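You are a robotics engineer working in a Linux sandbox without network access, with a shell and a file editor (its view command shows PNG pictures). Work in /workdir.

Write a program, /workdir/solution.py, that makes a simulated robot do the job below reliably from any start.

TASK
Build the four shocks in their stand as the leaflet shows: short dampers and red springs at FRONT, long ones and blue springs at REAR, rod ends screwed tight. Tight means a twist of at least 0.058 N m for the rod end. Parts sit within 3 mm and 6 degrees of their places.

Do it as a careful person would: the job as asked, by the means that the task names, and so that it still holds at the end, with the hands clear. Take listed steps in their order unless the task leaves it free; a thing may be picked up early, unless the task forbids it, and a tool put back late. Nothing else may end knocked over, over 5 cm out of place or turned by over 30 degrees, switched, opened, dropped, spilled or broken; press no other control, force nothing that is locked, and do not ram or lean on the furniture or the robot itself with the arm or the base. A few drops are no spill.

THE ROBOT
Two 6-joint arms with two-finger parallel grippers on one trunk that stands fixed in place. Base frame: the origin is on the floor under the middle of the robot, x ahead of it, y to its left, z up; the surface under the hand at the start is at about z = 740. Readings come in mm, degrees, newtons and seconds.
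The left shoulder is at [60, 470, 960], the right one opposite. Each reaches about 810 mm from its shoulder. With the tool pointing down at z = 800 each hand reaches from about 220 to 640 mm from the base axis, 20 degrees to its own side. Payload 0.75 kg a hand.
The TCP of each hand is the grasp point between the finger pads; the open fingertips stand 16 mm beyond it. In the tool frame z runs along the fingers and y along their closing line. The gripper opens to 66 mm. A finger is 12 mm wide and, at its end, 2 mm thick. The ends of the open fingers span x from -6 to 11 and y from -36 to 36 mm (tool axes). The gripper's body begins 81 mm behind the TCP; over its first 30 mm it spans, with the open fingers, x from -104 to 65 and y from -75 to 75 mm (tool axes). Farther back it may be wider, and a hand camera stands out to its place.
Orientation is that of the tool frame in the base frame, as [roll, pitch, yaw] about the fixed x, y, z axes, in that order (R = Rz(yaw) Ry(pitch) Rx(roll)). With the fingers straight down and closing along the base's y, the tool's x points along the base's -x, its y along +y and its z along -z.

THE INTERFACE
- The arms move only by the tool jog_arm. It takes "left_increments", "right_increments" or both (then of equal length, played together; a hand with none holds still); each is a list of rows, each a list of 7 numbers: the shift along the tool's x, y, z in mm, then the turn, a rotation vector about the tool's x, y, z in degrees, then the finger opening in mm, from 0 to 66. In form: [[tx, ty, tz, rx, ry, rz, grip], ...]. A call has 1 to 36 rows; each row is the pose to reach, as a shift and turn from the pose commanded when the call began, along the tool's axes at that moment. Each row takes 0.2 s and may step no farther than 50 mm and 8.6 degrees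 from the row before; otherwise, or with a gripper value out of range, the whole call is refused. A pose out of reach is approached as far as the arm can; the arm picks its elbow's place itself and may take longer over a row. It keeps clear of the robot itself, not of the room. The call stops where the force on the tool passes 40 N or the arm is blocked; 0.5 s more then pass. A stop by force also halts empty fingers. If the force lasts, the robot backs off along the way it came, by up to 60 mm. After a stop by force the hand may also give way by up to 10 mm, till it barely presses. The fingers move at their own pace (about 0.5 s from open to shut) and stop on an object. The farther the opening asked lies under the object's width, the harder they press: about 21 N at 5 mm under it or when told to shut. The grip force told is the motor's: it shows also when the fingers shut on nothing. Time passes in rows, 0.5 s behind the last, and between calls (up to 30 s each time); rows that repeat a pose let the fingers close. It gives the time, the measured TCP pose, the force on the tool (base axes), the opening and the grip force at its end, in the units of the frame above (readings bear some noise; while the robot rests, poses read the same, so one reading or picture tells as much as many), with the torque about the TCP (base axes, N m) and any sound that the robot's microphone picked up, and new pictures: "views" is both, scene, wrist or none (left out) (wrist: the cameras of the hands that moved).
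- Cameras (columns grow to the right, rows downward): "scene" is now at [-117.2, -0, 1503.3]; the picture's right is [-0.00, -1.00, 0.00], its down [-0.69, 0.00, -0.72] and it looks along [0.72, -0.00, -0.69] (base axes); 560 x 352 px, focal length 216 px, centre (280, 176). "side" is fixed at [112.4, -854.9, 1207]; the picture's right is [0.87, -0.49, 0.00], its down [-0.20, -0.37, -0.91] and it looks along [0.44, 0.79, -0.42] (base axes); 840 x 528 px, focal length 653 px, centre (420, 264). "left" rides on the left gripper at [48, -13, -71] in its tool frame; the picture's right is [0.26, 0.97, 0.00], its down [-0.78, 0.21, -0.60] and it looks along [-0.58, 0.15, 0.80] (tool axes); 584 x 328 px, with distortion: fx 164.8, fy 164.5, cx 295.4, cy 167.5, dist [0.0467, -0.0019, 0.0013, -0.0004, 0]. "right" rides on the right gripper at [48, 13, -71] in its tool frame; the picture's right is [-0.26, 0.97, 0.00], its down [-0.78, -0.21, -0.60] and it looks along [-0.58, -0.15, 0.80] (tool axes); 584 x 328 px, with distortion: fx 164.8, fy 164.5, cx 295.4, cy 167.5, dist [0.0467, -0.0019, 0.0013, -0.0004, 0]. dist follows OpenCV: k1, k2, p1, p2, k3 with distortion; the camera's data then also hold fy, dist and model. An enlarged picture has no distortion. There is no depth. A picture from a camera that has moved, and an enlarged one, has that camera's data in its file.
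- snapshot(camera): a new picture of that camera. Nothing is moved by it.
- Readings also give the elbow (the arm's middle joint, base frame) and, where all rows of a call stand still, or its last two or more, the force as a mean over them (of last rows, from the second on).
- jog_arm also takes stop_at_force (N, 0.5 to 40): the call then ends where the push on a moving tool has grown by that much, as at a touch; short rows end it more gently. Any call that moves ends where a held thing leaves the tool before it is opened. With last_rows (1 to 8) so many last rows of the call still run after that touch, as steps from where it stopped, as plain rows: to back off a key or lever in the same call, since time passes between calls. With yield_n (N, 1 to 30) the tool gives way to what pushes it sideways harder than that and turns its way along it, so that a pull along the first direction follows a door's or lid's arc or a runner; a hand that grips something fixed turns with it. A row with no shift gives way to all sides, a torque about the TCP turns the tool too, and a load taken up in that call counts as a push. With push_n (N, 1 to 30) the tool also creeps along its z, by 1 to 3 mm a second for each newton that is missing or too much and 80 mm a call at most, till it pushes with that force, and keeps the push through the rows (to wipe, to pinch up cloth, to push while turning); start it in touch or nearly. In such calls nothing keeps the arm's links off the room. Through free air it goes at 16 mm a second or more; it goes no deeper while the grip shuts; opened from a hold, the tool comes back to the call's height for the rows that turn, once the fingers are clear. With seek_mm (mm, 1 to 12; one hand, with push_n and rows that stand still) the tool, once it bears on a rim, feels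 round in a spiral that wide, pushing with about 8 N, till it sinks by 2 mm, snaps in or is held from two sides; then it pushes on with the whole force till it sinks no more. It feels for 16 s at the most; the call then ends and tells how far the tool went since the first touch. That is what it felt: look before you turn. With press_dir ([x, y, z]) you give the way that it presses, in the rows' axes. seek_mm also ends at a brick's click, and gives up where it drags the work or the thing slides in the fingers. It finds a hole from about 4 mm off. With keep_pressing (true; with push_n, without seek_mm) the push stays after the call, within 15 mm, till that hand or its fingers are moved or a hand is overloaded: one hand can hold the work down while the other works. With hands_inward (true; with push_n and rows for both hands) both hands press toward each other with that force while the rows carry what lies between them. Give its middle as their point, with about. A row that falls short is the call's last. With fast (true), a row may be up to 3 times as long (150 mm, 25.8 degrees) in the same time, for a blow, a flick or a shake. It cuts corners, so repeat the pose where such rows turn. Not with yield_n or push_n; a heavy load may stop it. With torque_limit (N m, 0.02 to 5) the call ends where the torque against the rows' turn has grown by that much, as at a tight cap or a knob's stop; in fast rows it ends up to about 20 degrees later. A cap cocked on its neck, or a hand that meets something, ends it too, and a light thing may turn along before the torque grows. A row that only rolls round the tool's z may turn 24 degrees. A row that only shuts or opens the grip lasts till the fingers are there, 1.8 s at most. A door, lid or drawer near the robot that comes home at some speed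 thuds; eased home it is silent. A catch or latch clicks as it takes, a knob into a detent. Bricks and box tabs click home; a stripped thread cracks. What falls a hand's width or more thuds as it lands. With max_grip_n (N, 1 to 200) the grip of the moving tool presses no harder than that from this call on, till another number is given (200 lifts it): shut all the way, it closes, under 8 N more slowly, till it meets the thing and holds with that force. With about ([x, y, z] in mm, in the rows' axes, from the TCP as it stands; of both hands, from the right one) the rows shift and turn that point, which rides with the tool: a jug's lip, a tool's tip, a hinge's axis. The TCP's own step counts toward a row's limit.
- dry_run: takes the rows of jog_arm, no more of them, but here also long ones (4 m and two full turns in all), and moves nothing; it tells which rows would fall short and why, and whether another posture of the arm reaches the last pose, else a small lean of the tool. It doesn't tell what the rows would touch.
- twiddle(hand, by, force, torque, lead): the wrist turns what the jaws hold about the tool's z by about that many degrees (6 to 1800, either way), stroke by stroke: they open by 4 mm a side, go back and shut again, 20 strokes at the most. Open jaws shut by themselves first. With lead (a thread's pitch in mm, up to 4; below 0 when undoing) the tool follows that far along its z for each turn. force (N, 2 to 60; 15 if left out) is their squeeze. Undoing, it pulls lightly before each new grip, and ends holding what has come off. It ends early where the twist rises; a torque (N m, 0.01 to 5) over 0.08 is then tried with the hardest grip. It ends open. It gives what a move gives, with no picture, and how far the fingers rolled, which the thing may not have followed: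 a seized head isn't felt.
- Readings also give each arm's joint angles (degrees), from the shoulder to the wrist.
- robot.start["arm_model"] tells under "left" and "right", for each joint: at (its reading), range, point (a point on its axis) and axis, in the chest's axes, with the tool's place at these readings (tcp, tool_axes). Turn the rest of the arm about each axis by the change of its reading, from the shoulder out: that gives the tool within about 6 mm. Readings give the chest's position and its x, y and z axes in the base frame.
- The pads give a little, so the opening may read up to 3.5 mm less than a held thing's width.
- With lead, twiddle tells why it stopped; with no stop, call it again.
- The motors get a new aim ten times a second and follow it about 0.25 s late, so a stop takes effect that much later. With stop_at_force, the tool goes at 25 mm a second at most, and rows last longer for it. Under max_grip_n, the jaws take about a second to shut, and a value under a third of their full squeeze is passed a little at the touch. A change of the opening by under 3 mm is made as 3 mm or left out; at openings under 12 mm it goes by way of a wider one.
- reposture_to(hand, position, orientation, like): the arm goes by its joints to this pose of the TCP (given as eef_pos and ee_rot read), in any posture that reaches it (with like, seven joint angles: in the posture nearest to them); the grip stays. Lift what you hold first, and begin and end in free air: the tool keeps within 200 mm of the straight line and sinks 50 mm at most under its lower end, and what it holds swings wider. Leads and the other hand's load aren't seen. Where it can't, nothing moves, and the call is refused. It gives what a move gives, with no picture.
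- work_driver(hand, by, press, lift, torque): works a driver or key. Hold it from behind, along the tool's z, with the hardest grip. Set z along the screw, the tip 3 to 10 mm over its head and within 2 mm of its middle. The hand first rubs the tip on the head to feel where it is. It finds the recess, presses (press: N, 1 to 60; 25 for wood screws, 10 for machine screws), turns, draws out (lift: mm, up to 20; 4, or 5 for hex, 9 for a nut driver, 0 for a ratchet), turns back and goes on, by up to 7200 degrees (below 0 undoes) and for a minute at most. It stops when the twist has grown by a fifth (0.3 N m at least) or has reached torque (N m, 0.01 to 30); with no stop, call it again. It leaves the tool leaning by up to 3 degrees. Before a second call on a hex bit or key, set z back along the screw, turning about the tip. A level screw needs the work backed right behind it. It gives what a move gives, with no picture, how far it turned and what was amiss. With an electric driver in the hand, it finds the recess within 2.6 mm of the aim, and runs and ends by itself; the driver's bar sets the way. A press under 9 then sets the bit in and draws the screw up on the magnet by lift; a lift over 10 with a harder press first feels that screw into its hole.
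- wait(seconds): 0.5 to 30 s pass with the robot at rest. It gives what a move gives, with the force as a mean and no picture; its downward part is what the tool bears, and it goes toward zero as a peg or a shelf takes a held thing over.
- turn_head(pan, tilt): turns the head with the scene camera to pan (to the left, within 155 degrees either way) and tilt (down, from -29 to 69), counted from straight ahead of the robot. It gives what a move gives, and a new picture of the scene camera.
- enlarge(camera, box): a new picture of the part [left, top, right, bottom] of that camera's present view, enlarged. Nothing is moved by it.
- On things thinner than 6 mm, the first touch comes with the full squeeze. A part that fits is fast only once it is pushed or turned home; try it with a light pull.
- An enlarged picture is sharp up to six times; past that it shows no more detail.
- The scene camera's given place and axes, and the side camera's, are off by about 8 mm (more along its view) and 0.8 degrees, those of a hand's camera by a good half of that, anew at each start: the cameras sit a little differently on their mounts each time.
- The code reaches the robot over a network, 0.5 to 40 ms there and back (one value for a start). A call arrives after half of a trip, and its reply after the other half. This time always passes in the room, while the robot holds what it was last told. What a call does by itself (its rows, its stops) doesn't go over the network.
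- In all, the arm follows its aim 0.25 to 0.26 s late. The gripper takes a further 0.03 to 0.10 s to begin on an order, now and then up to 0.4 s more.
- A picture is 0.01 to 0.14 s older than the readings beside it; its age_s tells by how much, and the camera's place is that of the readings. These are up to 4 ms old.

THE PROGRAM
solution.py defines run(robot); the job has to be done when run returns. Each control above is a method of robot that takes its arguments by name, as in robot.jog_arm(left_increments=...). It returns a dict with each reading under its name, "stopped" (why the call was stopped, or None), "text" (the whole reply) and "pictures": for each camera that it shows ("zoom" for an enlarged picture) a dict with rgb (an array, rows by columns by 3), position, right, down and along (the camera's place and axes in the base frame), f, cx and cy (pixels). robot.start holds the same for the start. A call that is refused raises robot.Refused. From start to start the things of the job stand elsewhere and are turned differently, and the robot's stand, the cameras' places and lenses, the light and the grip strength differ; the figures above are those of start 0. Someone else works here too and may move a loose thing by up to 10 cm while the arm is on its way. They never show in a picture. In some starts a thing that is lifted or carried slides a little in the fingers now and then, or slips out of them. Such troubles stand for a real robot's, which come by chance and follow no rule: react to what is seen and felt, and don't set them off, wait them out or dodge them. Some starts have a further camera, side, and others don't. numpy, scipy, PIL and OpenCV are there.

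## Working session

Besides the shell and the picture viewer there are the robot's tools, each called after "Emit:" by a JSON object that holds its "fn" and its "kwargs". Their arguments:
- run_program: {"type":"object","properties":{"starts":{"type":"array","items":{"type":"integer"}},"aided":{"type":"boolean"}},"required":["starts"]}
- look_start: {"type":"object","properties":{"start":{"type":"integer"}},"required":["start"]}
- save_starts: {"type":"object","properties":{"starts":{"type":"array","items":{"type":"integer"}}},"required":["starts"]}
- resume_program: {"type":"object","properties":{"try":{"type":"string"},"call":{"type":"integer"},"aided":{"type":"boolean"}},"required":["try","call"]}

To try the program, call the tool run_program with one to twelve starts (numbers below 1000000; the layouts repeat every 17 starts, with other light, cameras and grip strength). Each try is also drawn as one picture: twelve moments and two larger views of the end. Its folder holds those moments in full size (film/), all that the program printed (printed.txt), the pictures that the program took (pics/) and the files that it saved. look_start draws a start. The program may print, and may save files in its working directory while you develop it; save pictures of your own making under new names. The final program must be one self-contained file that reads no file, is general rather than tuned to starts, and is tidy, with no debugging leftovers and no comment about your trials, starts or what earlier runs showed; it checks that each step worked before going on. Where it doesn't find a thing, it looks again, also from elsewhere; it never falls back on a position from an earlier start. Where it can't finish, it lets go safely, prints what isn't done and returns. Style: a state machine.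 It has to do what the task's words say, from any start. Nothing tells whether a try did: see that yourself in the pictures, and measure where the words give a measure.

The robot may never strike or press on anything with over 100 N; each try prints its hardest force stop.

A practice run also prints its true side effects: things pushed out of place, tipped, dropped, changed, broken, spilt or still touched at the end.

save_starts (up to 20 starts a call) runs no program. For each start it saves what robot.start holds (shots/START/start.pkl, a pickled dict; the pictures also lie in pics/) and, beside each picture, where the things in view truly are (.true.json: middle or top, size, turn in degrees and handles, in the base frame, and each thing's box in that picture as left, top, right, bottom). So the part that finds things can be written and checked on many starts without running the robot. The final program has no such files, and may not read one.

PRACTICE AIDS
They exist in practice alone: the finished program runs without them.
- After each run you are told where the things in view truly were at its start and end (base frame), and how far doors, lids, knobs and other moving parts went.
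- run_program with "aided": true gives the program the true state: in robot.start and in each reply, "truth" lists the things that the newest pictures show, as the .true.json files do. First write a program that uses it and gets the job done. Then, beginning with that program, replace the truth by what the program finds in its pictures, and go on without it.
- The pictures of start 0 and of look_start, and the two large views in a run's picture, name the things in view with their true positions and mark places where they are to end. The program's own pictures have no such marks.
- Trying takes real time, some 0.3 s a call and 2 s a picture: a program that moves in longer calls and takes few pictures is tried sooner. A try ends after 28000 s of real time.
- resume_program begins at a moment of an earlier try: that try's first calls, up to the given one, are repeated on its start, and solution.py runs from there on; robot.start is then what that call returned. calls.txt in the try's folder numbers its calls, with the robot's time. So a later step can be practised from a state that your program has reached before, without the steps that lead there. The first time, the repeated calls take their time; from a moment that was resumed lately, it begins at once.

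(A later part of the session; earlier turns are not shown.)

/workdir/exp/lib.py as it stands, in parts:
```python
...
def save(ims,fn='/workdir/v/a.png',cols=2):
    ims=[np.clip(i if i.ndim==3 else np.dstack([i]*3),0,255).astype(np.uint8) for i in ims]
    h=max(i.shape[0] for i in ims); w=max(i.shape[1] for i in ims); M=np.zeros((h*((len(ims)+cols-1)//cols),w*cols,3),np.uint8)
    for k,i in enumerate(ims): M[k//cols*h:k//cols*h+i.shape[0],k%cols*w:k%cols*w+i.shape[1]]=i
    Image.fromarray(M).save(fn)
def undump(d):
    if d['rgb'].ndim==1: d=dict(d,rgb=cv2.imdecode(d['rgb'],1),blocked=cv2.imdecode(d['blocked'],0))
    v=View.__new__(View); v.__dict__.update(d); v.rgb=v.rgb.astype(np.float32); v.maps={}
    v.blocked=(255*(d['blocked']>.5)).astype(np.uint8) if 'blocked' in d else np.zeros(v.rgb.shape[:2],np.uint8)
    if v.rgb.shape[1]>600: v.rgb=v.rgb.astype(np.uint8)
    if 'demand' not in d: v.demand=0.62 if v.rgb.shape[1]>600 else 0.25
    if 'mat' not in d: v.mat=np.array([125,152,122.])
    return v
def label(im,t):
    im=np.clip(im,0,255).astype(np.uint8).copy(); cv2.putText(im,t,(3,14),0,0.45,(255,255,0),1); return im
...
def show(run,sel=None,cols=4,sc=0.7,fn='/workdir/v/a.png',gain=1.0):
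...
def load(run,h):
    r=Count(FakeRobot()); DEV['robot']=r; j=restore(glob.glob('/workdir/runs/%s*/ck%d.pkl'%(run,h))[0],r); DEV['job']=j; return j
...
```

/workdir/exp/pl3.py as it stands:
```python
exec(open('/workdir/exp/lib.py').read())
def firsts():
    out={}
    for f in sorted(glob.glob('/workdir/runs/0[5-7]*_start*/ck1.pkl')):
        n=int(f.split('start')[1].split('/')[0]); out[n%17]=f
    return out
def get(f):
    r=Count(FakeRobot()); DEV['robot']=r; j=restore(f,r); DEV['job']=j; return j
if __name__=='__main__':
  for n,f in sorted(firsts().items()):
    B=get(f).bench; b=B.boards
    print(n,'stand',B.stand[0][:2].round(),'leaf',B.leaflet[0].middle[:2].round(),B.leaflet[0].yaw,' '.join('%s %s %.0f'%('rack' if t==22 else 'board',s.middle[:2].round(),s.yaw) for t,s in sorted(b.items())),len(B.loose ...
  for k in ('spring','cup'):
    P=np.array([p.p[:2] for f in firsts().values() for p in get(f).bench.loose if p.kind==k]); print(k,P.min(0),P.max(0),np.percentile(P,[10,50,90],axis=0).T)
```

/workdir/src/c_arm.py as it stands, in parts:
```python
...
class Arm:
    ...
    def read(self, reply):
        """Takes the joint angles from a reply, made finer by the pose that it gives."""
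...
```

Emit:
{"fn": "run_program", "kwargs": {"starts": [128,129,130,131,132,133,134,135]}}

```text
start 128: the program ran to its end; ended at 2889 s after 2372 calls; force stops 0; side effects: none; picture: runs/071_start128/film.png
truly, at the start (base frame, mm): short damper middle [577.0, 307.0, 801.0], turned -107.0 degrees; red spring middle [596.0, 176.0, 769.0], turned -132.0 degrees; spring cup middle [611.0, -16.0, 747.0], turned 43.0 degrees; short damper middle [591.0, 402.0, 801.0], turned -100.0 degrees; red spring middle [474.0, 404.0, 769.0], turned 18.0 degrees; spring cup middle [406.0, 73.0, 747.0], turned 103.0 degrees; long damper middle [584.0, 355.0, 809.0], turned -93.0 degrees; blue spring middle [598.0, 119.0, 777.0], turned -96.0 degrees; spring cup middle [353.0, -209.0, 747.0], turned 39.0 degrees; long damper middle [570.0, 260.0, 809.0], turned -86.0 degrees; blue spring middle [443.0, 345.0, 777.0], turned 141.0 degrees; spring cup middle [499.0, -317.0, 747.0], turned 11.0 degrees; rod end middle [576.0, -97.0, 745.0], turned -165.0 degrees; rod end middle [643.0, -217.0, 766.0], turned -111.0 degrees; rod end middle [629.0, -257.0, 766.0], turned -101.0 degrees; rod end middle [604.0, -301.0, 759.0], turned -152.0 degrees
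truly, at the end (base frame, mm): short damper middle [505.0, 78.0, 805.0], turned -93.0 degrees; red spring middle [505.0, 78.0, 814.0], turned -81.0 degrees; spring cup middle [505.0, 78.0, 846.0], turned 159.0 degrees; short damper middle [505.0, 134.0, 805.0], turned -94.0 degrees; red spring middle [505.0, 134.0, 814.0], turned 37.0 degrees; spring cup middle [505.0, -34.0, 862.0], turned 84.0 degrees; long damper middle [505.0, 22.0, 813.0], turned -94.0 degrees; blue spring middle [505.0, 22.0, 822.0], turned -97.0 degrees; spring cup middle [505.0, 134.0, 846.0], turned 58.0 degrees; long damper middle [505.0, -34.0, 813.0], turned -94.0 degrees; blue spring middle [505.0, -34.0, 822.0], turned -71.0 degrees; spring cup middle [505.0, 22.0, 862.0], turned -104.0 degrees; rod end middle [505.0, 134.0, 865.0], turned -130.0 degrees; rod end middle [505.0, -34.0, 881.0], turned -47.0 degrees; rod end middle [505.0, 22.0, 881.0], turned -48.0 degrees; rod end middle [505.0, 78.0, 865.0], turned -137.0 degrees
hops 23 calls 2372 1612 s cpu 101 mem 303 [] [] []

start 129: the program ran to its end; ended at 2489 s after 2523 calls; force stops 0; side effects: none; picture: runs/071_start129/film.png
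truly, at the start (base frame, mm): short damper middle [594.0, 217.0, 801.0], turned -91.0 degrees; red spring middle [412.0, 276.0, 769.0], turned -96.0 degrees; spring cup middle [394.0, -22.0, 747.0], turned 95.0 degrees; short damper middle [581.0, 312.0, 801.0], turned -84.0 degrees; red spring middle [416.0, 445.0, 769.0], turned -14.0 degrees; spring cup middle [308.0, -237.0, 747.0], turned -71.0 degrees; long damper middle [588.0, 265.0, 809.0], turned -77.0 degrees; blue spring middle [426.0, 213.0, 777.0], turned 160.0 degrees; spring cup middle [303.0, 38.0, 747.0], turned -56.0 degrees; long damper middle [601.0, 170.0, 809.0], turned -70.0 degrees; blue spring middle [546.0, 392.0, 777.0], turned 151.0 degrees; spring cup middle [739.0, -298.0, 747.0], turned -151.0 degrees; rod end middle [458.0, -152.0, 766.0], turned -91.0 degrees; rod end middle [460.0, -202.0, 759.0], turned 90.0 degrees; rod end middle [474.0, -235.0, 766.0], turned -71.0 degrees; rod end middle [581.0, -326.0, 745.0], turned 44.0 degrees
truly, at the end (base frame, mm): short damper middle [505.0, 78.0, 805.0], turned -90.0 degrees; red spring middle [505.0, 79.0, 814.0], turned -141.0 degrees; spring cup middle [505.0, 78.0, 846.0], turned 116.0 degrees; short damper middle [405.0, 162.0, 752.0], turned 36.0 degrees; red spring middle [399.0, 170.0, 752.0], turned 37.0 degrees; spring cup middle [505.0, 22.0, 862.0], turned 90.0 degrees; long damper middle [505.0, -34.0, 813.0], turned -94.0 degrees; blue spring middle [505.0, -33.0, 822.0], turned 41.0 degrees; spring cup middle [505.0, -33.0, 862.0], turned -81.0 degrees; long damper middle [505.0, 22.0, 813.0], turned -93.0 degrees; blue spring middle [505.0, 22.0, 822.0], turned 59.0 degrees; spring cup middle [379.0, 198.0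, 752.0], turned 30.0 degrees; rod end middle [505.0, -34.0, 881.0], turned -87.0 degrees; rod end middle [459.0, -205.0, 759.0], turned 90.0 degrees; rod end middle [505.0, 22.0, 881.0], turned -49.0 degrees; rod end middle [367.0, 214.0, 751.0], turned 36.0 degrees
Trouble in pick: something is in the way of the rod end.
Trouble in screw: the rod end is not between the fingers.
Not done: shock 1 from the front lacks its damper, spring, cup, rod end.
Not done: shock 2 from the front lacks its rod end.
hops 23 calls 2523 1554 s cpu 179 mem 479 ['pick something is in the way of the rod end', 'screw the rod end is not between the fingers'] ["SOUND 2002 heard: thud ['run', 'screw', 'glide', 'send']"] []

start 130: the program ran to its end; ended at 2916 s after 2341 calls; force stops 0; side effects: none; picture: runs/071_start130/film.png
truly, at the start (base frame, mm): short damper middle [614.0, 229.0, 801.0], turned -116.0 degrees; red spring middle [397.0, 123.0, 769.0], turned -67.0 degrees; spring cup middle [607.0, -5.0, 747.0], turned 79.0 degrees; short damper middle [642.0, 321.0, 801.0], turned -109.0 degrees; red spring middle [456.0, 287.0, 769.0], turned -18.0 degrees; spring cup middle [552.0, -263.0, 747.0], turned 71.0 degrees; long damper middle [628.0, 275.0, 809.0], turned -102.0 degrees; blue spring middle [362.0, 68.0, 777.0], turned 1.0 degrees; spring cup middle [581.0, -151.0, 747.0], turned -105.0 degrees; long damper middle [599.0, 183.0, 809.0], turned -95.0 degrees; blue spring middle [432.0, 200.0, 777.0], turned 113.0 degrees; spring cup middle [355.0, -157.0, 747.0], turned -175.0 degrees; rod end middle [561.0, -217.0, 745.0], turned 158.0 degrees; rod end middle [459.0, -273.0, 766.0], turned -81.0 degrees; rod end middle [467.0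, -314.0, 766.0], turned -71.0 degrees; rod end middle [475.0, -355.0, 766.0], turned -61.0 degrees
truly, at the end (base frame, mm): short damper middle [505.0, -22.0, 805.0], turned -90.0 degrees; red spring middle [505.0, 32.0, 814.0], turned 55.0 degrees; spring cup middle [505.0, 35.0, 846.0], turned 54.0 degrees; short damper middle [505.0, 34.0, 805.0], turned -90.0 degrees; red spring middle [505.0, -22.0, 814.0], turned 113.0 degrees; spring cup middle [505.0, -134.0, 862.0], turned 78.0 degrees; long damper middle [505.0, -78.0, 813.0], turned -94.0 degrees; blue spring middle [504.0, -78.0, 822.0], turned -38.0 degrees; spring cup middle [505.0, -22.0, 846.0], turned 173.0 degrees; long damper middle [505.0, -134.0, 813.0], turned -94.0 degrees; blue spring middle [505.0, -134.0, 822.0], turned 60.0 degrees; spring cup middle [505.0, -78.0, 862.0], turned 107.0 degrees; rod end middle [505.0, -22.0, 865.0], turned -46.0 degrees; rod end middle [505.0, -134.0, 881.0], turned -55.0 degrees; rod end middle [505.0, 33.0, 866.0], turned 48.0 degrees; rod end middle [505.0, -78.0, 881.0], turned -54.0 degrees
hops 23 calls 2341 1615 s cpu 104 mem 304 [] [] []

start 131: the program ran to its end; ended at 3063 s after 2404 calls; force stops 0; side effects: none; picture: runs/071_start131/film.png
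truly, at the start (base frame, mm): short damper middle [568.0, 147.0, 801.0], turned -97.0 degrees; red spring middle [466.0, 200.0, 769.0], turned 94.0 degrees; spring cup middle [369.0, -395.0, 747.0], turned -72.0 degrees; short damper middle [564.0, 243.0, 801.0], turned -90.0 degrees; red spring middle [567.0, 418.0, 769.0], turned 130.0 degrees; spring cup middle [399.0, 3.0, 747.0], turned -110.0 degrees; long damper middle [566.0, 195.0, 809.0], turned -83.0 degrees; blue spring middle [348.0, 76.0, 777.0], turned 47.0 degrees; spring cup middle [498.0, -188.0, 747.0], turned 66.0 degrees; long damper middle [569.0, 100.0, 809.0], turned -76.0 degrees; blue spring middle [514.0, 329.0, 777.0], turned 152.0 degrees; spring cup middle [417.0, -321.0, 747.0], turned -69.0 degrees; rod end middle [586.0, -163.0, 745.0], turned -162.0 degrees; rod end middle [593.0, -242.0, 766.0], turned -94.0 degrees; rod end middle [575.0, -294.0, 759.0], turned -6.0 degrees; rod end middle [562.0, -367.0, 745.0], turned 19.0 degrees
truly, at the end (base frame, mm): short damper middle [505.0, 84.0, 805.0], turned -93.0 degrees; red spring middle [505.0, 28.0, 814.0], turned -146.0 degrees; spring cup middle [505.0, 28.0, 846.0], turned 151.0 degrees; short damper middle [505.0, 28.0, 805.0], turned -94.0 degrees; red spring middle [506.0, 84.0, 814.0], turned 117.0 degrees; spring cup middle [505.0, 84.0, 846.0], turned -69.0 degrees; long damper middle [505.0, -84.0, 813.0], turned -94.0 degrees; blue spring middle [504.0, -84.0, 822.0], turned 31.0 degrees; spring cup middle [505.0, -84.0, 862.0], turned 26.0 degrees; long damper middle [505.0, -28.0, 813.0], turned -87.0 degrees; blue spring middle [505.0, -28.0, 822.0], turned -82.0 degrees; spring cup middle [505.0, -29.0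, 862.0], turned -144.0 degrees; rod end middle [505.0, -28.0, 881.0], turned 138.0 degrees; rod end middle [505.0, -84.0, 881.0], turned -49.0 degrees; rod end middle [505.0, 28.0, 865.0], turned 11.0 degrees; rod end middle [505.0, 84.0, 865.0], turned -137.0 degrees
hops 23 calls 2404 1678 s cpu 118 mem 313 [] [] []

start 132: the program ran to its end; ended at 2798 s after 2253 calls; force stops 0; side effects: none; picture: runs/071_start132/film.png
truly, at the start (base frame, mm): short damper middle [618.0, 170.0, 801.0], turned -90.0 degrees; red spring middle [460.0, 184.0, 769.0], turned -67.0 degrees; spring cup middle [595.0, -106.0, 747.0], turned -141.0 degrees; short damper middle [602.0, 265.0, 801.0], turned -83.0 degrees; red spring middle [503.0, 386.0, 769.0], turned -2.0 degrees; spring cup middle [613.0, -50.0, 747.0], turned 101.0 degrees; long damper middle [610.0, 218.0, 809.0], turned -76.0 degrees; blue spring middle [400.0, 124.0, 777.0], turned 80.0 degrees; spring cup middle [371.0, -222.0, 747.0], turned 12.0 degrees; long damper middle [626.0, 123.0, 809.0], turned -69.0 degrees; blue spring middle [380.0, 323.0, 777.0], turned 102.0 degrees; spring cup middle [645.0, -302.0, 747.0], turned 177.0 degrees; rod end middle [527.0, -253.0, 766.0], turned -110.0 degrees; rod end middle [521.0, -295.0, 766.0], turned -100.0 degrees; rod end middle [472.0, -347.0, 747.0], turned 51.0 degrees; rod end middle [510.0, -378.0, 766.0], turned -80.0 degrees
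truly, at the end (base frame, mm): short damper middle [505.0, 84.0, 805.0], turned -94.0 degrees; red spring middle [504.0, 84.0, 814.0], turned -36.0 degrees; spring cup middle [505.0, 28.0, 846.0], turned 148.0 degrees; short damper middle [505.0, 28.0, 805.0], turned -93.0 degrees; red spring middle [505.0, 28.0, 814.0], turned 99.0 degrees; spring cup middle [505.0, -84.0, 862.0], turned 61.0 degrees; long damper middle [505.0, -84.0, 813.0], turned -93.0 degrees; blue spring middle [504.0, -28.0, 822.0], turned 22.0 degrees; spring cup middle [505.0, 84.0, 846.0], turned 177.0 degrees; long damper middle [505.0, -28.0, 813.0], turned -94.0 degrees; blue spring middle [504.0, -84.0, 822.0], turned -138.0 degrees; spring cup middle [505.0, -28.0, 862.0], turned -161.0 degrees; rod end middle [505.0, -84.0, 881.0], turned -62.0 degrees; rod end middle [505.0, -28.0, 881.0], turned -48.0 degrees; rod end middle [505.0, 28.0, 865.0], turned -169.0 degrees; rod end middle [505.0, 84.0, 865.0], turned 17.0 degrees
hops 21 calls 2253 1557 s cpu 88 mem 312 [] [] []

start 133: the program ran to its end; ended at 3071 s after 2538 calls; force stops 0; side effects: none; picture: runs/071_start133/film.png
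truly, at the start (base frame, mm): short damper middle [606.0, 223.0, 801.0], turned -102.0 degrees; red spring middle [405.0, 235.0, 769.0], turned -50.0 degrees; spring cup middle [441.0, -3.0, 747.0], turned 111.0 degrees; short damper middle [611.0, 319.0, 801.0], turned -95.0 degrees; red spring middle [541.0, 408.0, 769.0], turned -47.0 degrees; spring cup middle [368.0, 30.0, 747.0], turned 40.0 degrees; long damper middle [609.0, 271.0, 809.0], turned -88.0 degrees; blue spring middle [528.0, 207.0, 777.0], turned 27.0 degrees; spring cup middle [614.0, -119.0, 747.0], turned -18.0 degrees; long damper middle [603.0, 175.0, 809.0], turned -81.0 degrees; blue spring middle [349.0, 176.0, 777.0], turned 84.0 degrees; spring cup middle [405.0, -244.0, 747.0], turned -101.0 degrees; rod end middle [535.0, -191.0, 766.0], turned -118.0 degrees; rod end middle [536.0, -237.0, 759.0], turned -170.0 degrees; rod end middle [512.0, -272.0, 766.0], turned -98.0 degrees; rod end middle [591.0, -396.0, 745.0], turned 81.0 degrees
truly, at the end (base frame, mm): short damper middle [505.0, 28.0, 805.0], turned -94.0 degrees; red spring middle [505.0, 28.0, 814.0], turned 152.0 degrees; spring cup middle [505.0, -84.0, 862.0], turned 105.0 degrees; short damper middle [505.0, 84.0, 805.0], turned -93.0 degrees; red spring middle [505.0, 84.0, 814.0], turned -75.0 degrees; spring cup middle [505.0, 83.0, 846.0], turned 44.0 degrees; long damper middle [505.0, -28.0, 813.0], turned -92.0 degrees; blue spring middle [505.0, -84.0, 822.0], turned 27.0 degrees; spring cup middle [505.0, -28.0, 862.0], turned -36.0 degrees; long damper middle [505.0, -84.0, 813.0], turned -93.0 degrees; blue spring middle [505.0, -28.0, 822.0], turned 5.0 degrees; spring cup middle [505.0, 27.0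, 846.0], turned 91.0 degrees; rod end middle [505.0, 84.0, 865.0], turned -136.0 degrees; rod end middle [505.0, -28.0, 881.0], turned 119.0 degrees; rod end middle [505.0, -84.0, 881.0], turned -67.0 degrees; rod end middle [505.0, 28.0, 865.0], turned 24.0 degrees
hops 26 calls 2538 1704 s cpu 120 mem 361 [] [] []

start 134: the program ran to its end; ended at 2988 s after 2479 calls; force stops 0; side effects: none; picture: runs/071_start134/film.png
truly, at the start (base frame, mm): short damper middle [569.0, 220.0, 801.0], turned -111.0 degrees; red spring middle [445.0, 241.0, 769.0], turned -101.0 degrees; spring cup middle [574.0, -54.0, 747.0], turned 89.0 degrees; short damper middle [589.0, 314.0, 801.0], turned -104.0 degrees; red spring middle [480.0, 347.0, 769.0], turned -9.0 degrees; spring cup middle [435.0, -255.0, 747.0], turned -145.0 degrees; long damper middle [579.0, 267.0, 809.0], turned -97.0 degrees; blue spring middle [348.0, 80.0, 777.0], turned 37.0 degrees; spring cup middle [481.0, -306.0, 747.0], turned -163.0 degrees; long damper middle [558.0, 173.0, 809.0], turned -90.0 degrees; blue spring middle [409.0, 158.0, 777.0], turned 114.0 degrees; spring cup middle [363.0, -373.0, 747.0], turned -34.0 degrees; rod end middle [570.0, -168.0, 745.0], turned 71.0 degrees; rod end middle [588.0, -321.0, 766.0], turned -94.0 degrees; rod end middle [587.0, -363.0, 766.0], turned -84.0 degrees; rod end middle [586.0, -405.0, 766.0], turned -74.0 degrees
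truly, at the end (base frame, mm): short damper middle [505.0, 34.0, 805.0], turned -94.0 degrees; red spring middle [505.0, 34.0, 814.0], turned -98.0 degrees; spring cup middle [505.0, -78.0, 862.0], turned 81.0 degrees; short damper middle [505.0, -22.0, 805.0], turned -94.0 degrees; red spring middle [505.0, -22.0, 814.0], turned 113.0 degrees; spring cup middle [505.0, -22.0, 846.0], turned -4.0 degrees; long damper middle [505.0, -134.0, 813.0], turned -94.0 degrees; blue spring middle [504.0, -78.0, 822.0], turned -7.0 degrees; spring cup middle [505.0, -134.0, 862.0], turned -99.0 degrees; long damper middle [505.0, -78.0, 813.0], turned -90.0 degrees; blue spring middle [505.0, -134.0, 822.0], turned 172.0 degrees; spring cup middle [505.0, 34.0, 846.0], turned 140.0 degrees; rod end middle [505.0, 34.0, 865.0], turned -150.0 degrees; rod end middle [505.0, -78.0, 881.0], turned -61.0 degrees; rod end middle [505.0, -134.0, 881.0], turned -75.0 degrees; rod end middle [505.0, -22.0, 865.0], turned -66.0 degrees
hops 21 calls 2479 1597 s cpu 89 mem 315 [] [] []

start 135: the program ran to its end; ended at 2969 s after 2435 calls; force stops 0; side effects: none; picture: runs/071_start135/film.png
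truly, at the start (base frame, mm): short damper middle [563.0, 230.0, 801.0], turned -110.0 degrees; red spring middle [383.0, 235.0, 769.0], turned -79.0 degrees; spring cup middle [459.0, -351.0, 747.0], turned -62.0 degrees; short damper middle [582.0, 324.0, 801.0], turned -103.0 degrees; red spring middle [500.0, 396.0, 769.0], turned -14.0 degrees; spring cup middle [535.0, -193.0, 747.0], turned -132.0 degrees; long damper middle [572.0, 277.0, 809.0], turned -96.0 degrees; blue spring middle [377.0, 136.0, 777.0], turned 45.0 degrees; spring cup middle [406.0, 7.0, 747.0], turned 88.0 degrees; long damper middle [553.0, 183.0, 809.0], turned -89.0 degrees; blue spring middle [417.0, 189.0, 777.0], turned 112.0 degrees; spring cup middle [710.0, -220.0, 747.0], turned -35.0 degrees; rod end middle [588.0, -82.0, 745.0], turned 66.0 degrees; rod end middle [570.0, -293.0, 766.0], turned -81.0 degrees; rod end middle [578.0, -334.0, 766.0], turned -71.0 degrees; rod end middle [602.0, -371.0, 759.0], turned 120.0 degrees
truly, at the end (base frame, mm): short damper middle [505.0, 84.0, 805.0], turned -91.0 degrees; red spring middle [505.0, 29.0, 814.0], turned 65.0 degrees; spring cup middle [505.0, 84.0, 846.0], turned 88.0 degrees; short damper middle [505.0, 28.0, 805.0], turned -90.0 degrees; red spring middle [505.0, 84.0, 814.0], turned -91.0 degrees; spring cup middle [505.0, -29.0, 862.0], turned -156.0 degrees; long damper middle [505.0, -28.0, 813.0], turned -93.0 degrees; blue spring middle [505.0, -28.0, 822.0], turned -36.0 degrees; spring cup middle [505.0, -84.0, 862.0], turned 63.0 degrees; long damper middle [505.0, -84.0, 813.0], turned -93.0 degrees; blue spring middle [504.0, -84.0, 822.0], turned -179.0 degrees; spring cup middle [505.0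, 27.0, 846.0], turned -25.0 degrees; rod end middle [505.0, 84.0, 865.0], turned -123.0 degrees; rod end middle [505.0, -84.0, 881.0], turned -53.0 degrees; rod end middle [505.0, -28.0, 881.0], turned -48.0 degrees; rod end middle [505.0, 28.0, 865.0], turned 69.0 degrees
hops 23 calls 2435 1692 s cpu 100 mem 317 [] [] []
```

```bash
cd /workdir; cat nt.sh; W=170 ./nt.sh 071_start129 19 23 | cut -c1-400; grep -a -n "SOUND\|TROUBLE\|HOP" runs/071_start129/notes.txt | tail -12; echo; grep -a -A4 "^screwed" runs/071_start130/notes.txt | grep -v "^   " | cut -c1-150; cat /tmp/p1.txt | cut -c1-200
```

```text
#!/bin/sh
# nt.sh RUN from to
awk -v a=${2:-0} -v b=${3:-999} '/^HOP (turn )?[0-9]/{h=($2=="turn")?$3:$2} h>=a&&h<=b' runs/$1/notes.txt | grep -v "^gone \[\]\|guide\|^carried\|^watch\|^calib" | sed 's/^  parts.*//' | cut -c1-${W:-130} | awk '/^HOP/{printf "\n"} NF{printf "%s; ",$0} END{print ""}' | sed 's/-0\.0\([,)]\)/0\1/g; s/\([(,]\)0\.0\([,)]\)/\10\2/g'

HOP 19 e_(353,-281) R 19/-35>120/60(355,0) c16 @1805; sight 0.99 0.98 (-0.1,0.5,-0.3) (0,0,0.4); reach 2.4; wedged 13.9; grip 12.5; gauge 0.89 0.91 (4.1,-2.4,-3.0) (1.2,-7.5,-7.7); gauge 0.93 0.81 (0.1,0.2,0.2) (2.8,2.4,-1.1); wide 0.25; depth -0.94 28:(-0.7,0,1.0)(0.6,2.6,0.9); open 37.7; check 0.91 1.0 (-3.5,1.4,-1.1) (-0.4,0.4,-2.7); 
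HOP 20 e(351,1) L -60/20>8/20#0 c1 @1861; sight 0.98 0.99 (0.7,0.7,-0.3) (0,0.0,-0.2); reach 0.68; grip 12.5; gauge 0.80 0.83 (0.9,-0.1,-0.5) (-1.4,-0.6,1.6); wide -1.2; depth 3.2 18:(0.9,-0.6,1.5)(1.6,0.2,-3.2); gauge 0.78 0.84 (0.4,1.1,-1.9) (-1.9,1.9,1.5); wide 0.36; depth -9.5 10:(2.6,1.6,9.5); gauge 0.77 0.97 (-0.5,-1.4,2.1) (0.1,-0.6,-0.5); wide -0.42; depth -11.6 7:(2.3,1.7,11.6); gauge 0.8
153:HOP 12 c(739,-298) R 1/45>-7/45(420,0) c18 @787
164:HOP 13 c(421,0) L -52/20>-37/20#0 c2 @834
175:HOP 14 e(458,-152) R -1/35>83/35#3 c3 @883
192:HOP 15 e(474,-235) R 21/-5>120/-5(355,-70) c14 @1230
203:HOP 16 e(355,-70) L -60/25>8/25#1 c1 @1278
206:TROUBLE pick something is in the way of the rod end
211:HOP 17 e(355,-69) R 123/45>90/45#2 c9 @1360
228:HOP 18 e_(585,-331) R -46/0>15/0(355,-280)_ c28 @1701
241:HOP 19 e_(353,-281) R 19/-35>120/60(355,0) c16 @1805
254:HOP 20 e(351,1) L -60/20>8/20#0 c1 @1861
286:SOUND 2002 heard: thud ['run', 'screw', 'glide', 'send']
287:TROUBLE screw the rod end is not between the fingers

screwed 23 -2.7 0 1 0 0 1 -1 -1 -1 3 1 2 1 5 4 5 7 7 8 8 11 9 
watch -52.5 260.0 8.8 0.00
seated 1.0 0.96 (0.2,0.0,-0.4) 0.10
cupoff 0.93 0.37
--
screwed 23 -9.6 -1 -1 2 -1 2 -1 0 -1 1 1 2 2 5 5 5 8 7 9 8 9 10 10 
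watch -45.0 260.0 9.4 0.00
seated 0.98 1.0 (0.2,0.0,-0.4) 0.06
cupoff 0.90 0.41
--
screwed 23 -10.5 -1 5 0 -2 5 0 0 0 4 -1 2 4 8 2 2 10 8 5 6 8 9 10 
watch 37.5 260.0 10.0 0.00
seated 0.97 0.92 (-0.5,-1.0,0.4) 0.93
cupoff 0.88 1.3
--
screwed 23 -10.6 1 3 7 3 3 2 2 0 3 5 1 5 5 4 5 10 9 7 7 9 10 12 
watch -37.5 260.0 9.7 0.00
seated 0.98 0.91 (-0.0,-0.1,0.1) 0.08
cupoff 0.93 0.35
100 [505.  50.] 21 49s e_(526,-258) RP4+0 98/0>52/0(364,-129)_ c53
101 [505.   0.] 20 42s e_(548,-83) RP12+3 0/15>105/15(291,-134)_ c74
102 [505.  50.] 21 63s e_(539,-108) RP12+0 37/15>45/15(416,-135)_ c54 | e_(488,-280) RP12+3 -105/-15>45/-15(358,-144)_ c59
103 [555. -50.] 18 16s D(580,146) L -12/60>-15/60#1 c41 | D(575,242) L -12/60>-15/60#1 c49 | STUCK [('rod end', array([ 574., -349.,   14.]), np.True_)]
104 [505. 100.] 20 115s e_(671,-190) RP12+3 30/35>-75/35(425,-137)_ c59 | STUCK [('rod end', array([ 789., -310.,    6.]), np.False_)]
105 [555. 100.] 23 41s e_(527,-173) RP4+0 0/15>45/15(430,-129)_ c53
106 [505. -50.] 20 44s e_(652,-199) RP12+0 23/25>0/25(419,-145)_ c54
107 [455.  50.] 19 38s 
108 [505.  50.] 23 57s e_(625,-209) RP12+3 30/20>75/20(414,-137)_ c58
109 [505. 100.] 22 60s e_(593,-28) RP12+0 -120/-40>45/-40(353,-215)_ c58 | e_(573,-234) RP12+0 15/10>45/10(350,-135)_ c53
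110 [505.  50.] 21 45s e_(618,-67) RP12+0 -128/-40>60/-40(284,-136)_ c55
111 [555. -50.] 59 221s D(614,286) L -86/45>-75/45#0 c48 | D(597,192) L -86/50>-75/50#1 c53 | e_(519,-407) RP12+3 -82/-15>45/-15(423,-144)_ c58 | e_(423,-144) RP12+0 -45/-5>38/-5(424,-206)_ c52 | e_(4
112 [455. 100.] 19 43s e_(628,-146) RP12+0 -172/-35>45/-35(359,-213)_ c56 | STUCK [('rod end', array([670., -81.,  14.]), np.True_), ('rod end', array([ 657., -121.,   14.]), np.True_)]
113 [555. -50.] 59 180s D(617,261) L -87/45>-75/45#0 c47 | D(598,167) L -87/50>-75/50#1 c53 | e_(663,-366) RP12+0 0/15>68/15(414,-138)_ c55 | e_(414,-138) RP12+0 -15/5>38/5(415,-213)_ c51 | e_(415,-21
114 [505. -50.] 24 54s e_(539,-218) RP12+0 60/10>45/10(351,-145)_ c57
115 [455.  50.] 16 79s STUCK [('rod end', array([ 734., -177.,    6.]), np.False_)]
116 [505. 100.] 22 48s e_(620,-84) RP12+0 30/35>-158/35(291,-145)_ c57 | e_(536,-242) RP12+3 -120/-15>45/-15(358,-144)_ c59
117 [505. -50.] 23 46s e_(617,-346) RP4+0 -82/-25>45/-25(344,-219)_ c54
118 [505.   0.] 19 29s 
119 [505.  50.] 20 32s e_(653,-68) RP12+0 23/50>-98/50(349,-209)_ c60
120 [505. -50.] 22 39s e_(634,-260) RP12+3 23/15>45/15(416,-135)_ c57
121 [505.   0.] 23 64s e_(464,-295) RP4+0 0/0>45/0(365,-130)_ c53
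122 [505.   0.] 21 46s e_(491,-266) RP4+0 112/-10>52/-10(363,-128)_ c53
123 [455. -50.] 17 56s STUCK [('rod end', array([ 795., -327.,    6.]), np.False_)]
124 [555. 100.] 22 51s e_(496,-172) RP12+0 135/-20>45/-20(357,-215)_ c56
125 [505.   0.] 23 48s e_(495,-264) RP4+0 128/-15>45/-15(430,-130)_ c53
126 [555. 100.] 19 26s 
127 [505.   0.] 21 39s e_(659,-251) RP12+0 30/25>0/25(419,-134)_ c56 | e_(662,-340) RP12+0 -112/-35>60/-35(353,-215)_ c55
128 [455.   0.] 19 33s 
129 [555. -50.] 59 175s D(631,101) L -5/60>-15/60#1 c40 | D(615,196) L -5/60>-15/60#1 c43 | e_(514,-284) RP4+0 -30/0>53/0(364,-128)_ c53 | e_(364,-128) RP12+0 53/5>45/5(359,-205)_ c51 | e_(359,-205) R
130 [505.   0.] 19 87s e_(650,-265) RP12+3 -105/-40>60/-40(360,-210)_ c62 | STUCK [('rod end', array([689., -56.,   7.]), np.False_)]
131 [555.  50.] 12 37s D(616,329) L -81/45>-82/45#1 c51 | STUCK [('cup', array([630.,  99.,   0.]), np.True_)]
```

```bash
cd /workdir; pkill -f pl4.py; sed -n 254,300p runs/071_start129/notes.txt | cut -c1-260; grep -a -n "" runs/071_start129/calls.txt | sed -n 1975,2012p | cut -c1-120 | head -5; python3 - <<'EOF'
exec(open('/workdir/exp/lib.py').read())
show('071_start129',['h20_held','h20_down'],4,0.62)
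EOF
```

```text
HOP 20 e(351,1) L -60/20>8/20#0 c1 @1861
sight 0.98 0.99 (0.7,0.7,-0.3) (0.0,0.0,-0.2)
reach 0.68
grip 12.5
carried 12.5
watch 82.5 260.0 10.7 0.00
 guide 0.88 (0.4,-0.1,-0.5)
 guide 0.88 (0.0,-0.2,-0.0)
gauge 0.80 0.83 (0.9,-0.1,-0.5) (-1.4,-0.6,1.6)
wide -1.2
depth 3.2 18:(0.9,-0.6,1.5)(1.6,0.2,-3.2)
 guide 0.42 (-0.9,0.7,0.0)
 guide 0.40 (-0.2,-0.3,0.0)
gauge 0.78 0.84 (0.4,1.1,-1.9) (-1.9,1.9,1.5)
wide 0.36
depth -9.5 10:(2.6,1.6,9.5)
 guide 0.50 (0.1,-0.2,-0.1)
 guide 0.54 (0.0,0.5,0.0)
gauge 0.77 0.97 (-0.5,-1.4,2.1) (0.1,-0.6,-0.5)
wide -0.42
depth -11.6 7:(2.3,1.7,11.6)
 guide 0.47 (1.4,-0.7,0.1)
 guide 0.48 (1.3,0.9,-0.0)
gauge 0.81 0.88 (0.4,-1.1,-0.2) (-0.8,4.8,0.2)
wide -0.52
depth -10.9 13:(3.9,3.5,10.9)
 guide 0.43 (0.7,-0.5,0.0)
 guide 0.58 (0.5,1.1,-0.0)
gauge 0.82 0.95 (-1.9,0.4,0.4) (-0.8,4.7,-0.6)
wide 0.09
depth 1.8 33:(-2.7,-1.9,-1.7)(-2.0,-2.2,-1.8)
first (1.2,1.2,2.0) 10.4
SOUND 2002 heard: thud ['run', 'screw', 'glide', 'send']
TROUBLE screw the rod end is not between the fingers
gone ['short damper', 'red spring', 'cup', 'rod end']
gone []
gone []
gone []
gone []
search 10 [('short damper', 1)]
  parts e_(458,-204,19) s_(399,169,11) c_(778,-647,10) e_(368,215,9)
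gone []
gone []
gone []
gone []
gone []
search 10 [('short damper', 1)]
1975:1975 2233.5 s jog_arm
1976:1976 2234.3 s jog_arm
1977:1977 2235.0 s jog_arm
1978:1978 2235.7 s jog_arm
1979:1979 2236.4 s jog_arm
```

View /workdir/v/a.png

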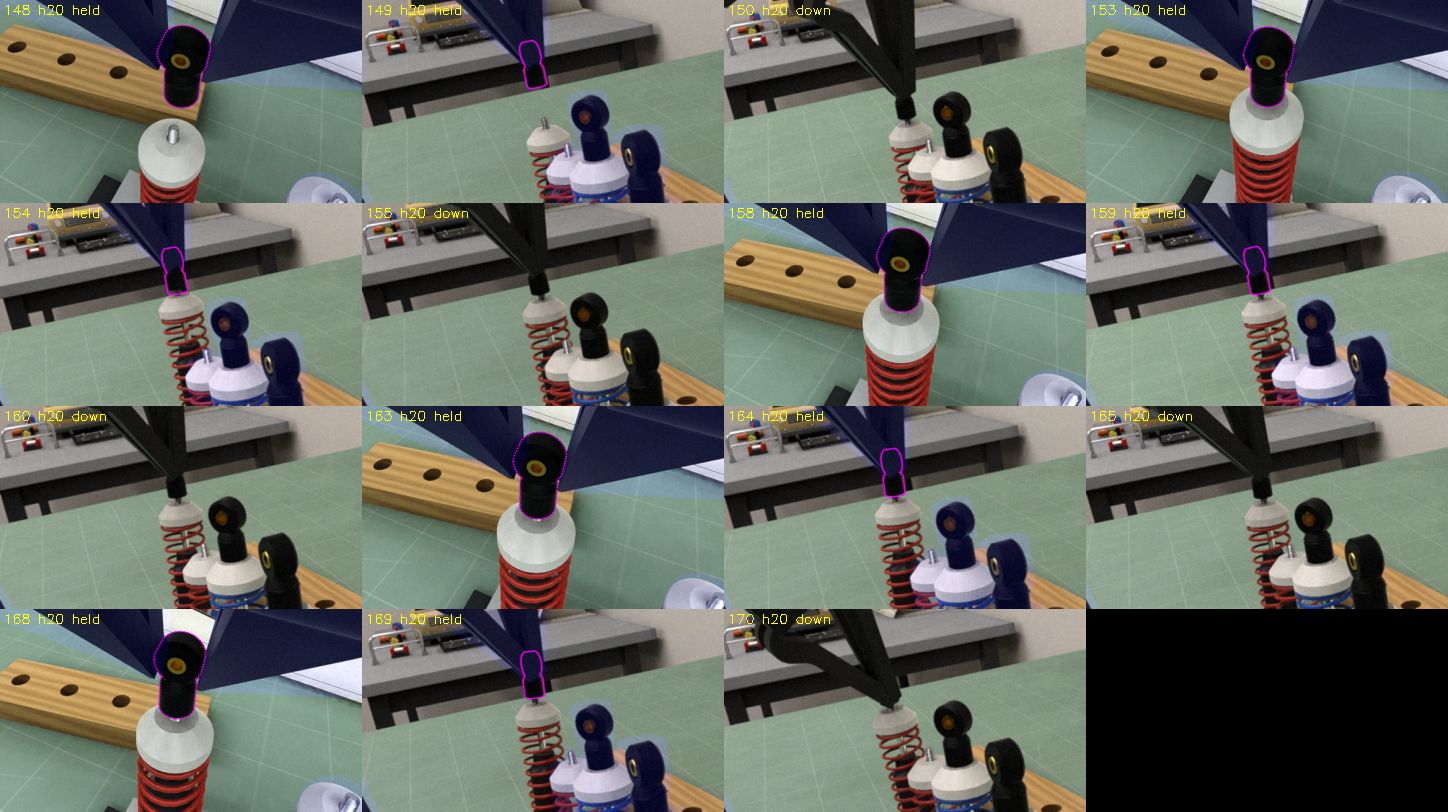

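```bash
cd /workdir; cat > exp/d1.py <<'EOF'
import glob,re,collections,numpy as np
ok=[]
for path in sorted(glob.glob('/workdir/runs/0[4-9]*_start*/notes.txt')):
    for hop in open(path).read().split('HOP ')[1:]:
        L=hop.split('\n'); w=L[0].split()
        if not w[0].isdigit() or not w[1].startswith('e') or '#' not in L[0]: continue
        d=[float(l.split()[1]) for l in L if l.startswith('depth')]
        if not d: continue
        if len(d)==1 and .5<d[0]<3: ok.append(d[0]); continue
        print(path.split('/')[3],L[0][:44],d,[l[:50] for l in L if l.startswith(('first','TROUBLE','seated'))][:3])
print(len(ok),np.histogram(ok,np.arange(.5,3.3,.25))[0])
EOF
python3 exp/d1.py | cut -c1-230
```

```text
055_start50 19 e(354,-69) L -60/25>8/25#0 c1 @1418 [0.16] ['first (0.4,-1.7,1.2) 12.7', 'TROUBLE screw the rod end is not between the finge']
060_start84 22 e(355,-142) L -60/35>8/35#1 c6 @2030 [3.1, 3.4, -10.6, -10.8, -11.7, 1.7] ['first (1.1,0.9,-0.1) 12.7', 'seated 0.96 0.98 (-0.2,-0.8,-0.1) 0.60']
061_start95 24 e(357,0) L 30/35>0/35#2 c3 @2065 [3.4, 1.7] ['first (0.1,-1.9,-0.2) 12.7', 'seated 0.93 0.96 (0.1,-0.3,-0.3) 0.39']
071_start129 20 e(351,1) L -60/20>8/20#0 c1 @1861 [3.2, -9.5, -11.6, -10.9, 1.8] ['first (1.2,1.2,2.0) 10.4', 'TROUBLE screw the rod end is not between the finge']
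071_start134 18 e(586,-405) R 17/25>90/25#1 c11 @1697 [-0.66, 1.8] ['first (0.8,0.8,-0.1) 12.6', 'seated 0.96 0.71 (-0.1,0.6,0.6) 0.61']
214 [ 1  1 12 14 50 43 57 22 14  0  0]
```

```bash
cd /workdir; W=110 ./nt.sh 060_start84 22 22 | cut -c1-900; W=110 ./nt.sh 061_start95 24 24 | cut -c1-600;  W=110 ./nt.sh 071_start134 18 18 | cut -c1-600; W=110 ./nt.sh 055_start50 19 19 | cut -c1-500; python3 - <<'EOF'
exec(open('/workdir/exp/lib.py').read())
ims=[]
for run,h,n in (('060_start84',22,6),('061_start95',24,6),('071_start134',18,6)):
    P=pickle.load(open('/workdir/runs/%s/log.pkl'%run,'rb'))[0]
    ks=[k for k in P if ' h%d '%h in k and k.split()[-1] in('held','down')][:n]
    for k in ks:
        v=undump(P[k][0]); ims.append(label(cv2.resize(np.clip(v.rgb,0,255).astype(np.uint8)[::-1,::-1][:,130:454],None,fx=.8,fy=.8),run[-3:]+' '+k))
save(ims,cols=6)
EOF
```

```text
HOP 22 e(355,-142) L -60/35>8/35#1 c6 @2030; sight 0.96 1.0 (0.7,0.4,-0.5) (0,0,0.2); reach 0.50; grip 12.9; gauge 0.79 0.94 (-0.3,0.2,0) (-0.4,0.3,-1.4); wide 1.1; depth 3.1 16:(0.1,0.2,1.0)(1.8,1.1,-3.1); gauge 0.76 0.81 (1.1,0.1,-1.0) (-1.1,0.6,1.9); wide 1.4; depth 3.4 12:(-0.1,-0.2,1.3)(-0.3,0.2,-3.4); gauge 0.76 0.87 (2.0,0.5,-0.3) (0,0.5,1.8); wide 0.83; depth -10.6 8:(3.2,2.8,10.6); gauge 0.77 0.91 (-2.4,-0.7,0.4) (-1.9,3.0,0); wide 0.41; depth -10.8 7:(3.5,1.2,10.8); gauge 0.73 0.91 (-3.3,-0.8,1.1) (-0.7,3.6,3.8); wide -0.11; depth -11.7 7:(0.3,0.6,11.7); gauge 0.80 0.80 (-0.8,-0.7,1.4) (1.7,-1.7,-1.1); wide 0.48; depth 1.7 17:(-2.4,-0.8,1.4)(0.4,0.3,-1.7); first (1.1,0.9,-0.1) 12.7; screwed 24 2 ;    10>-82 e1.0 g7.1/6.9 t2 | 10>-82 e1.0 g12.9/12.7 t-2 | 10>-82 e1.5 g7.1/7.1 t-1 | 10>-82 e1.1 g12.9/12.7 t2; seated 0.96 0.98 (-0.2,-0.8,-0.1) 0.60; cupoff 0.92 0.19; 

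HOP 24 e(357,0) L 30/35>0/35#2 c3 @2065; sight 0.98 1.0 (-2.3,-0.3,-0.1) (0,0,-0.5); reach 2.4; grip 12.5; gauge 0.75 0.89 (0.8,-4.4,0.9) (-10.4,-3.9,2.1); gauge 0.75 0.82 (0.4,-0.1,1.3) (0.7,-2.6,-2.5); wide 0.64; depth 3.4 8:(0.7,-0.2,2.4)(1.0,1.5,-3.4); gauge 0.84 0.90 (-0.6,-0.2,-0.8) (-0.2,1.4,1.0); wide 1.7; depth 1.7 8:(0.5,-0.3,-1.4)(0.9,1.3,-1.7); first (0.1,-1.9,-0.2) 12.7; screwed 24 2 -34.3 ;    2>-90 e1.1 g7.0/7.0 t-2 | 2>-90 e1.3 g12.7/12.7 t1 | 2>-90 e2.5 g7.0/7.0 t1 | 2>-90 e0.7 g12.7/12.7 t-4 | 2; seated 0.93 0.96 (0.1,-0.3,-0.3) 0.39; cupoff 0.87 0.30; 

HOP 18 e(586,-405) R 17/25>90/25#1 c11 @1697; sight 1.0 1.0 (-2.0,0.5,-0.5) (0,0.0,-2.6); reach 1.1; grip 12.6; gauge 0.96 0.95 (0.9,-0.3,1.1) (2.1,-1.1,6.5); wide -0.16; depth -0.66 6:(-0.1,-2.0,0.6)(1.2,0.3,0.7); gauge 0.93 0.97 (-1.2,-0.1,-0.4) (-1.7,1.5,7.5); wide 1.3; depth 1.8 13:(-0.1,-0.1,-1.6)(0.7,0.4,-1.8); first (0.8,0.8,-0.1) 12.6; screwed 23 -22.7 1 1 1 3 2 3 -1 5 0 3 4 2 5 4 7 5 5 9 5 9 7 9 12 11 ;    92>0 e1.7 g8.6/7.9 t0 | 92>0 e3.8 g12.5/12.5 t3 | 92>0 e1.2 g7.4/7.4 t-1 | 92>1 e1.1 g12.6/12.6 t2 | 93>0 e; seated 0.96 0.71 (-0.1,0.6,0.6) 0.61; cupoff 0.91 0.29; 

HOP 19 e(354,-69) L -60/25>8/25#0 c1 @1418; sight 0.95 1.0 (0.7,0.4,-0.2) (0,0,-1.3); reach 0.88; grip 12.7; gauge 0.91 1.0 (-0.5,-0.6,0.4) (-0.6,-0.9,4.8); wide -1.0; depth 0.16 15:(0.1,-0.5,2.1)(4.4,0,-0.2); first (0.4,-1.7,1.2) 12.7; TROUBLE screw the rod end is not between the fingers; 
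```

View /workdir/v/a.png

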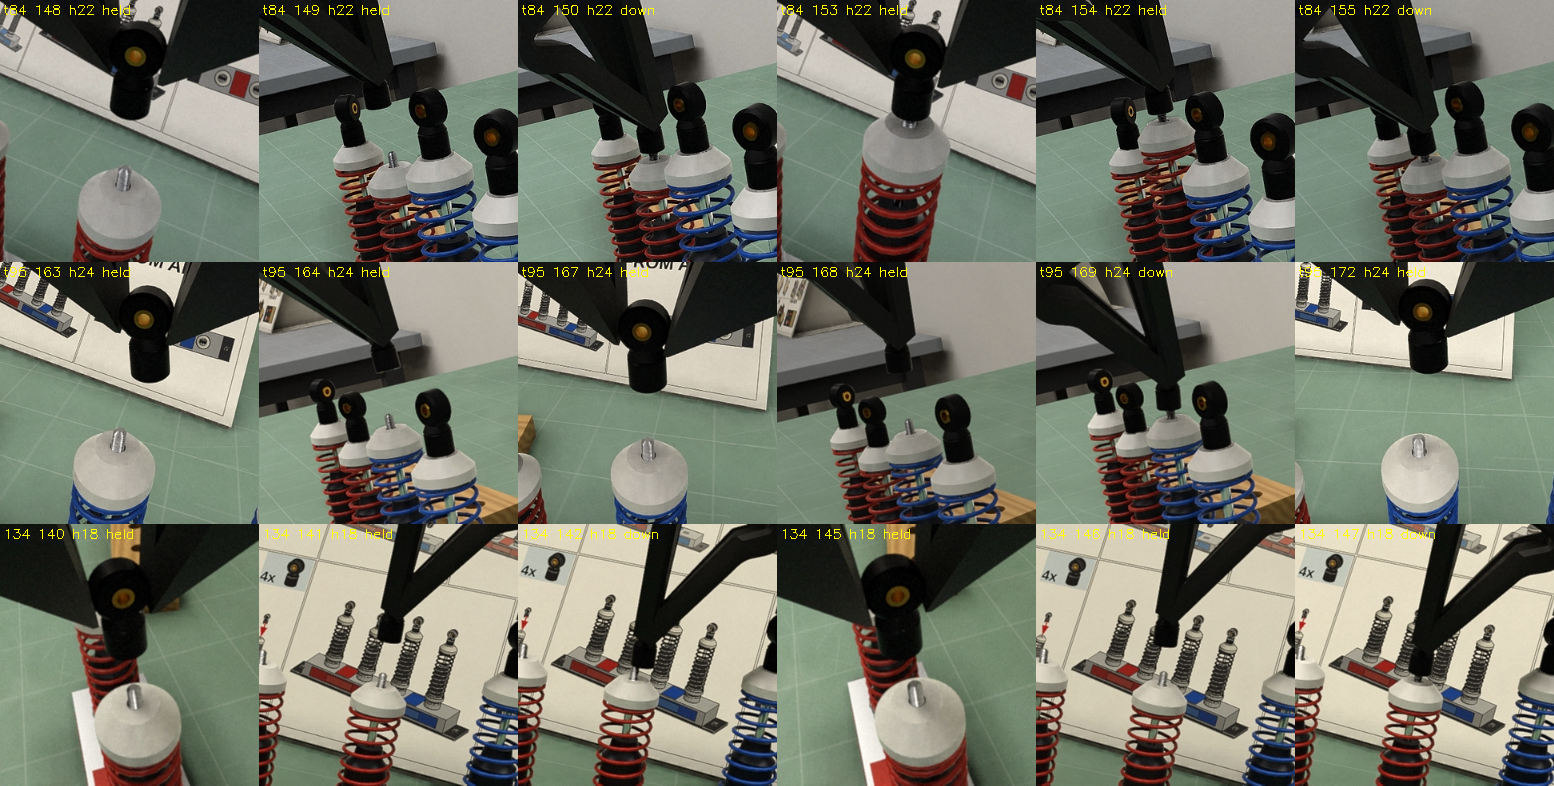

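```bash
cd /workdir; grep -a "^HOP" runs/071_start130/notes.txt | grep "#0"; python3 - <<'EOF'
exec(open('/workdir/exp/lib.py').read())
P=pickle.load(open('/workdir/runs/071_start130/log.pkl','rb'))[0]
ks=[k for k in P if k.split()[-1]=='seated'][4:6]
h=ks[0].split()[1]; ks=[k for k in P if k.split()[1]==h and k.split()[-1] in('held',)][:2]+ks
save([label(np.clip(undump(P[k][0]).rgb,0,255).astype(np.uint8)[::-1,::-1],k) for k in ks],cols=2)
EOF
W=120 ./nt.sh 071_start130 | grep "#0" | cut -c1-520; ls runs/071_start130 runs/071_start130/film | head -50 | tr '\n' ' '
```

```text
HOP 5 d(642,320) L -62/30>-45/30#0 c2 @289
HOP 8 s(397,123) L -82/30>-45/30#0 c2 @452
HOP 12 c(354,-70) L -60/30>-45/30#0 c2 @662
HOP 19 e(419,-70) L -60/35>0/35#0 c2 @1550
HOP 5 d(642,320) L -62/30>-45/30#0 c2 @289; sight 0.79 0.77 (0,-0.1,0) (0,0.0,0); reach 0.37; grip 18.3; gauge 0.98 0.99 (-1.8,0.1,-0.1) (-0.2,-0.1,-1.3); wide 0.90; depth 14.6 23:(0,-0.7,2.1)(2.5,0,-14.6); open 42.3; check 0.88 0.85 (0,-0.4,-0.1) (-0.1,0.5,0); 
HOP 8 s(397,123) L -82/30>-45/30#0 c2 @452; sight 1.00 1.0 (-0.1,0.3,-0.2) (0,0,0); reach 0.75; grip 23.4; gauge 0.95 0.93 (-1.6,-0.1,1.2) (0.2,0,0.1); wide 0.45; depth 38.1 22:(-0.1,-0.9,2.5)(-0.2,-0.6,-22.8); open 47.4; check 0.84 0.80 (-0.4,-1.0,-1.3) (0.3,-0.1,0); 
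HOP 12 c(354,-70) L -60/30>-45/30#0 c2 @662; sight 0.96 0.99 (-0.1,0.9,0.1) (0,0.0,-0.3); reach 0.46; grip 23.4; gauge 0.69 0.92 (-1.4,0,-0.5) (0.7,0.3,0); wide 0.96; depth 12.4 18:(-0.2,-0.5,1.7)(0.9,0,-12.4); open 48.6; check 0.71 0.86 (-0.1,-0.8,0.1) (0.2,-0.4,0); 
HOP 19 e(419,-70) L -60/35>0/35#0 c2 @1550; sight 1.0 1.0 (0.2,-0.2,-0.3) (0,0,0.6); reach 1.6; grip 12.6; gauge 0.79 0.95 (-2.4,-1.9,-0.8) (-6.1,6.3,-5.2); gauge 0.69 0.87 (0.6,0.5,0) (1.8,-3.5,6.6); wide 0.50; depth 2.6 18:(-0.9,0.4,0.8)(1.8,0.5,-2.6); first (0,-2.6,-0.8) 12.6; screwed 23 -10.5 -1 5 0 -2 5 0 0 0 4 -1 2 4 8 2 2 10 8 5 6 8 9 10 ;    2>-90 e1.1 g7.5/7.2 t1 | 2>-90 e1.1 g12.6/12.6 t2 | 2>-90 e1.6 g7.2/6.9 t2 | 2>-90 e0.8 g12.9/12.6 t0 | 2>-90 e1.0 g7; seated 0.97 0.92 (-0.5,-1.0,0.4) 0.93; cupoff 0.8
runs/071_start130: calls.txt ck1.pkl ck10.pkl ck11.pkl ck12.pkl ck13.pkl ck14.pkl ck15.pkl ck16.pkl ck17.pkl ck18.pkl ck19.pkl ck2.pkl ck20.pkl ck21.pkl ck22.pkl ck23.pkl ck3.pkl ck4.pkl ck5.pkl ck6.pkl ck7.pkl ck8.pkl ck9.pkl film film.png log.pkl notes.txt pics printed.txt solution.py  runs/071_start130/film: 00_0s.png 01_57s.png 02_157s.png 03_262s.png 04_410s.png 05_645s.png 06_993s.png 07_1228s.png 08_1516s.png 09_1866s.png 10_2544s.png 11_2916s.png 
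```

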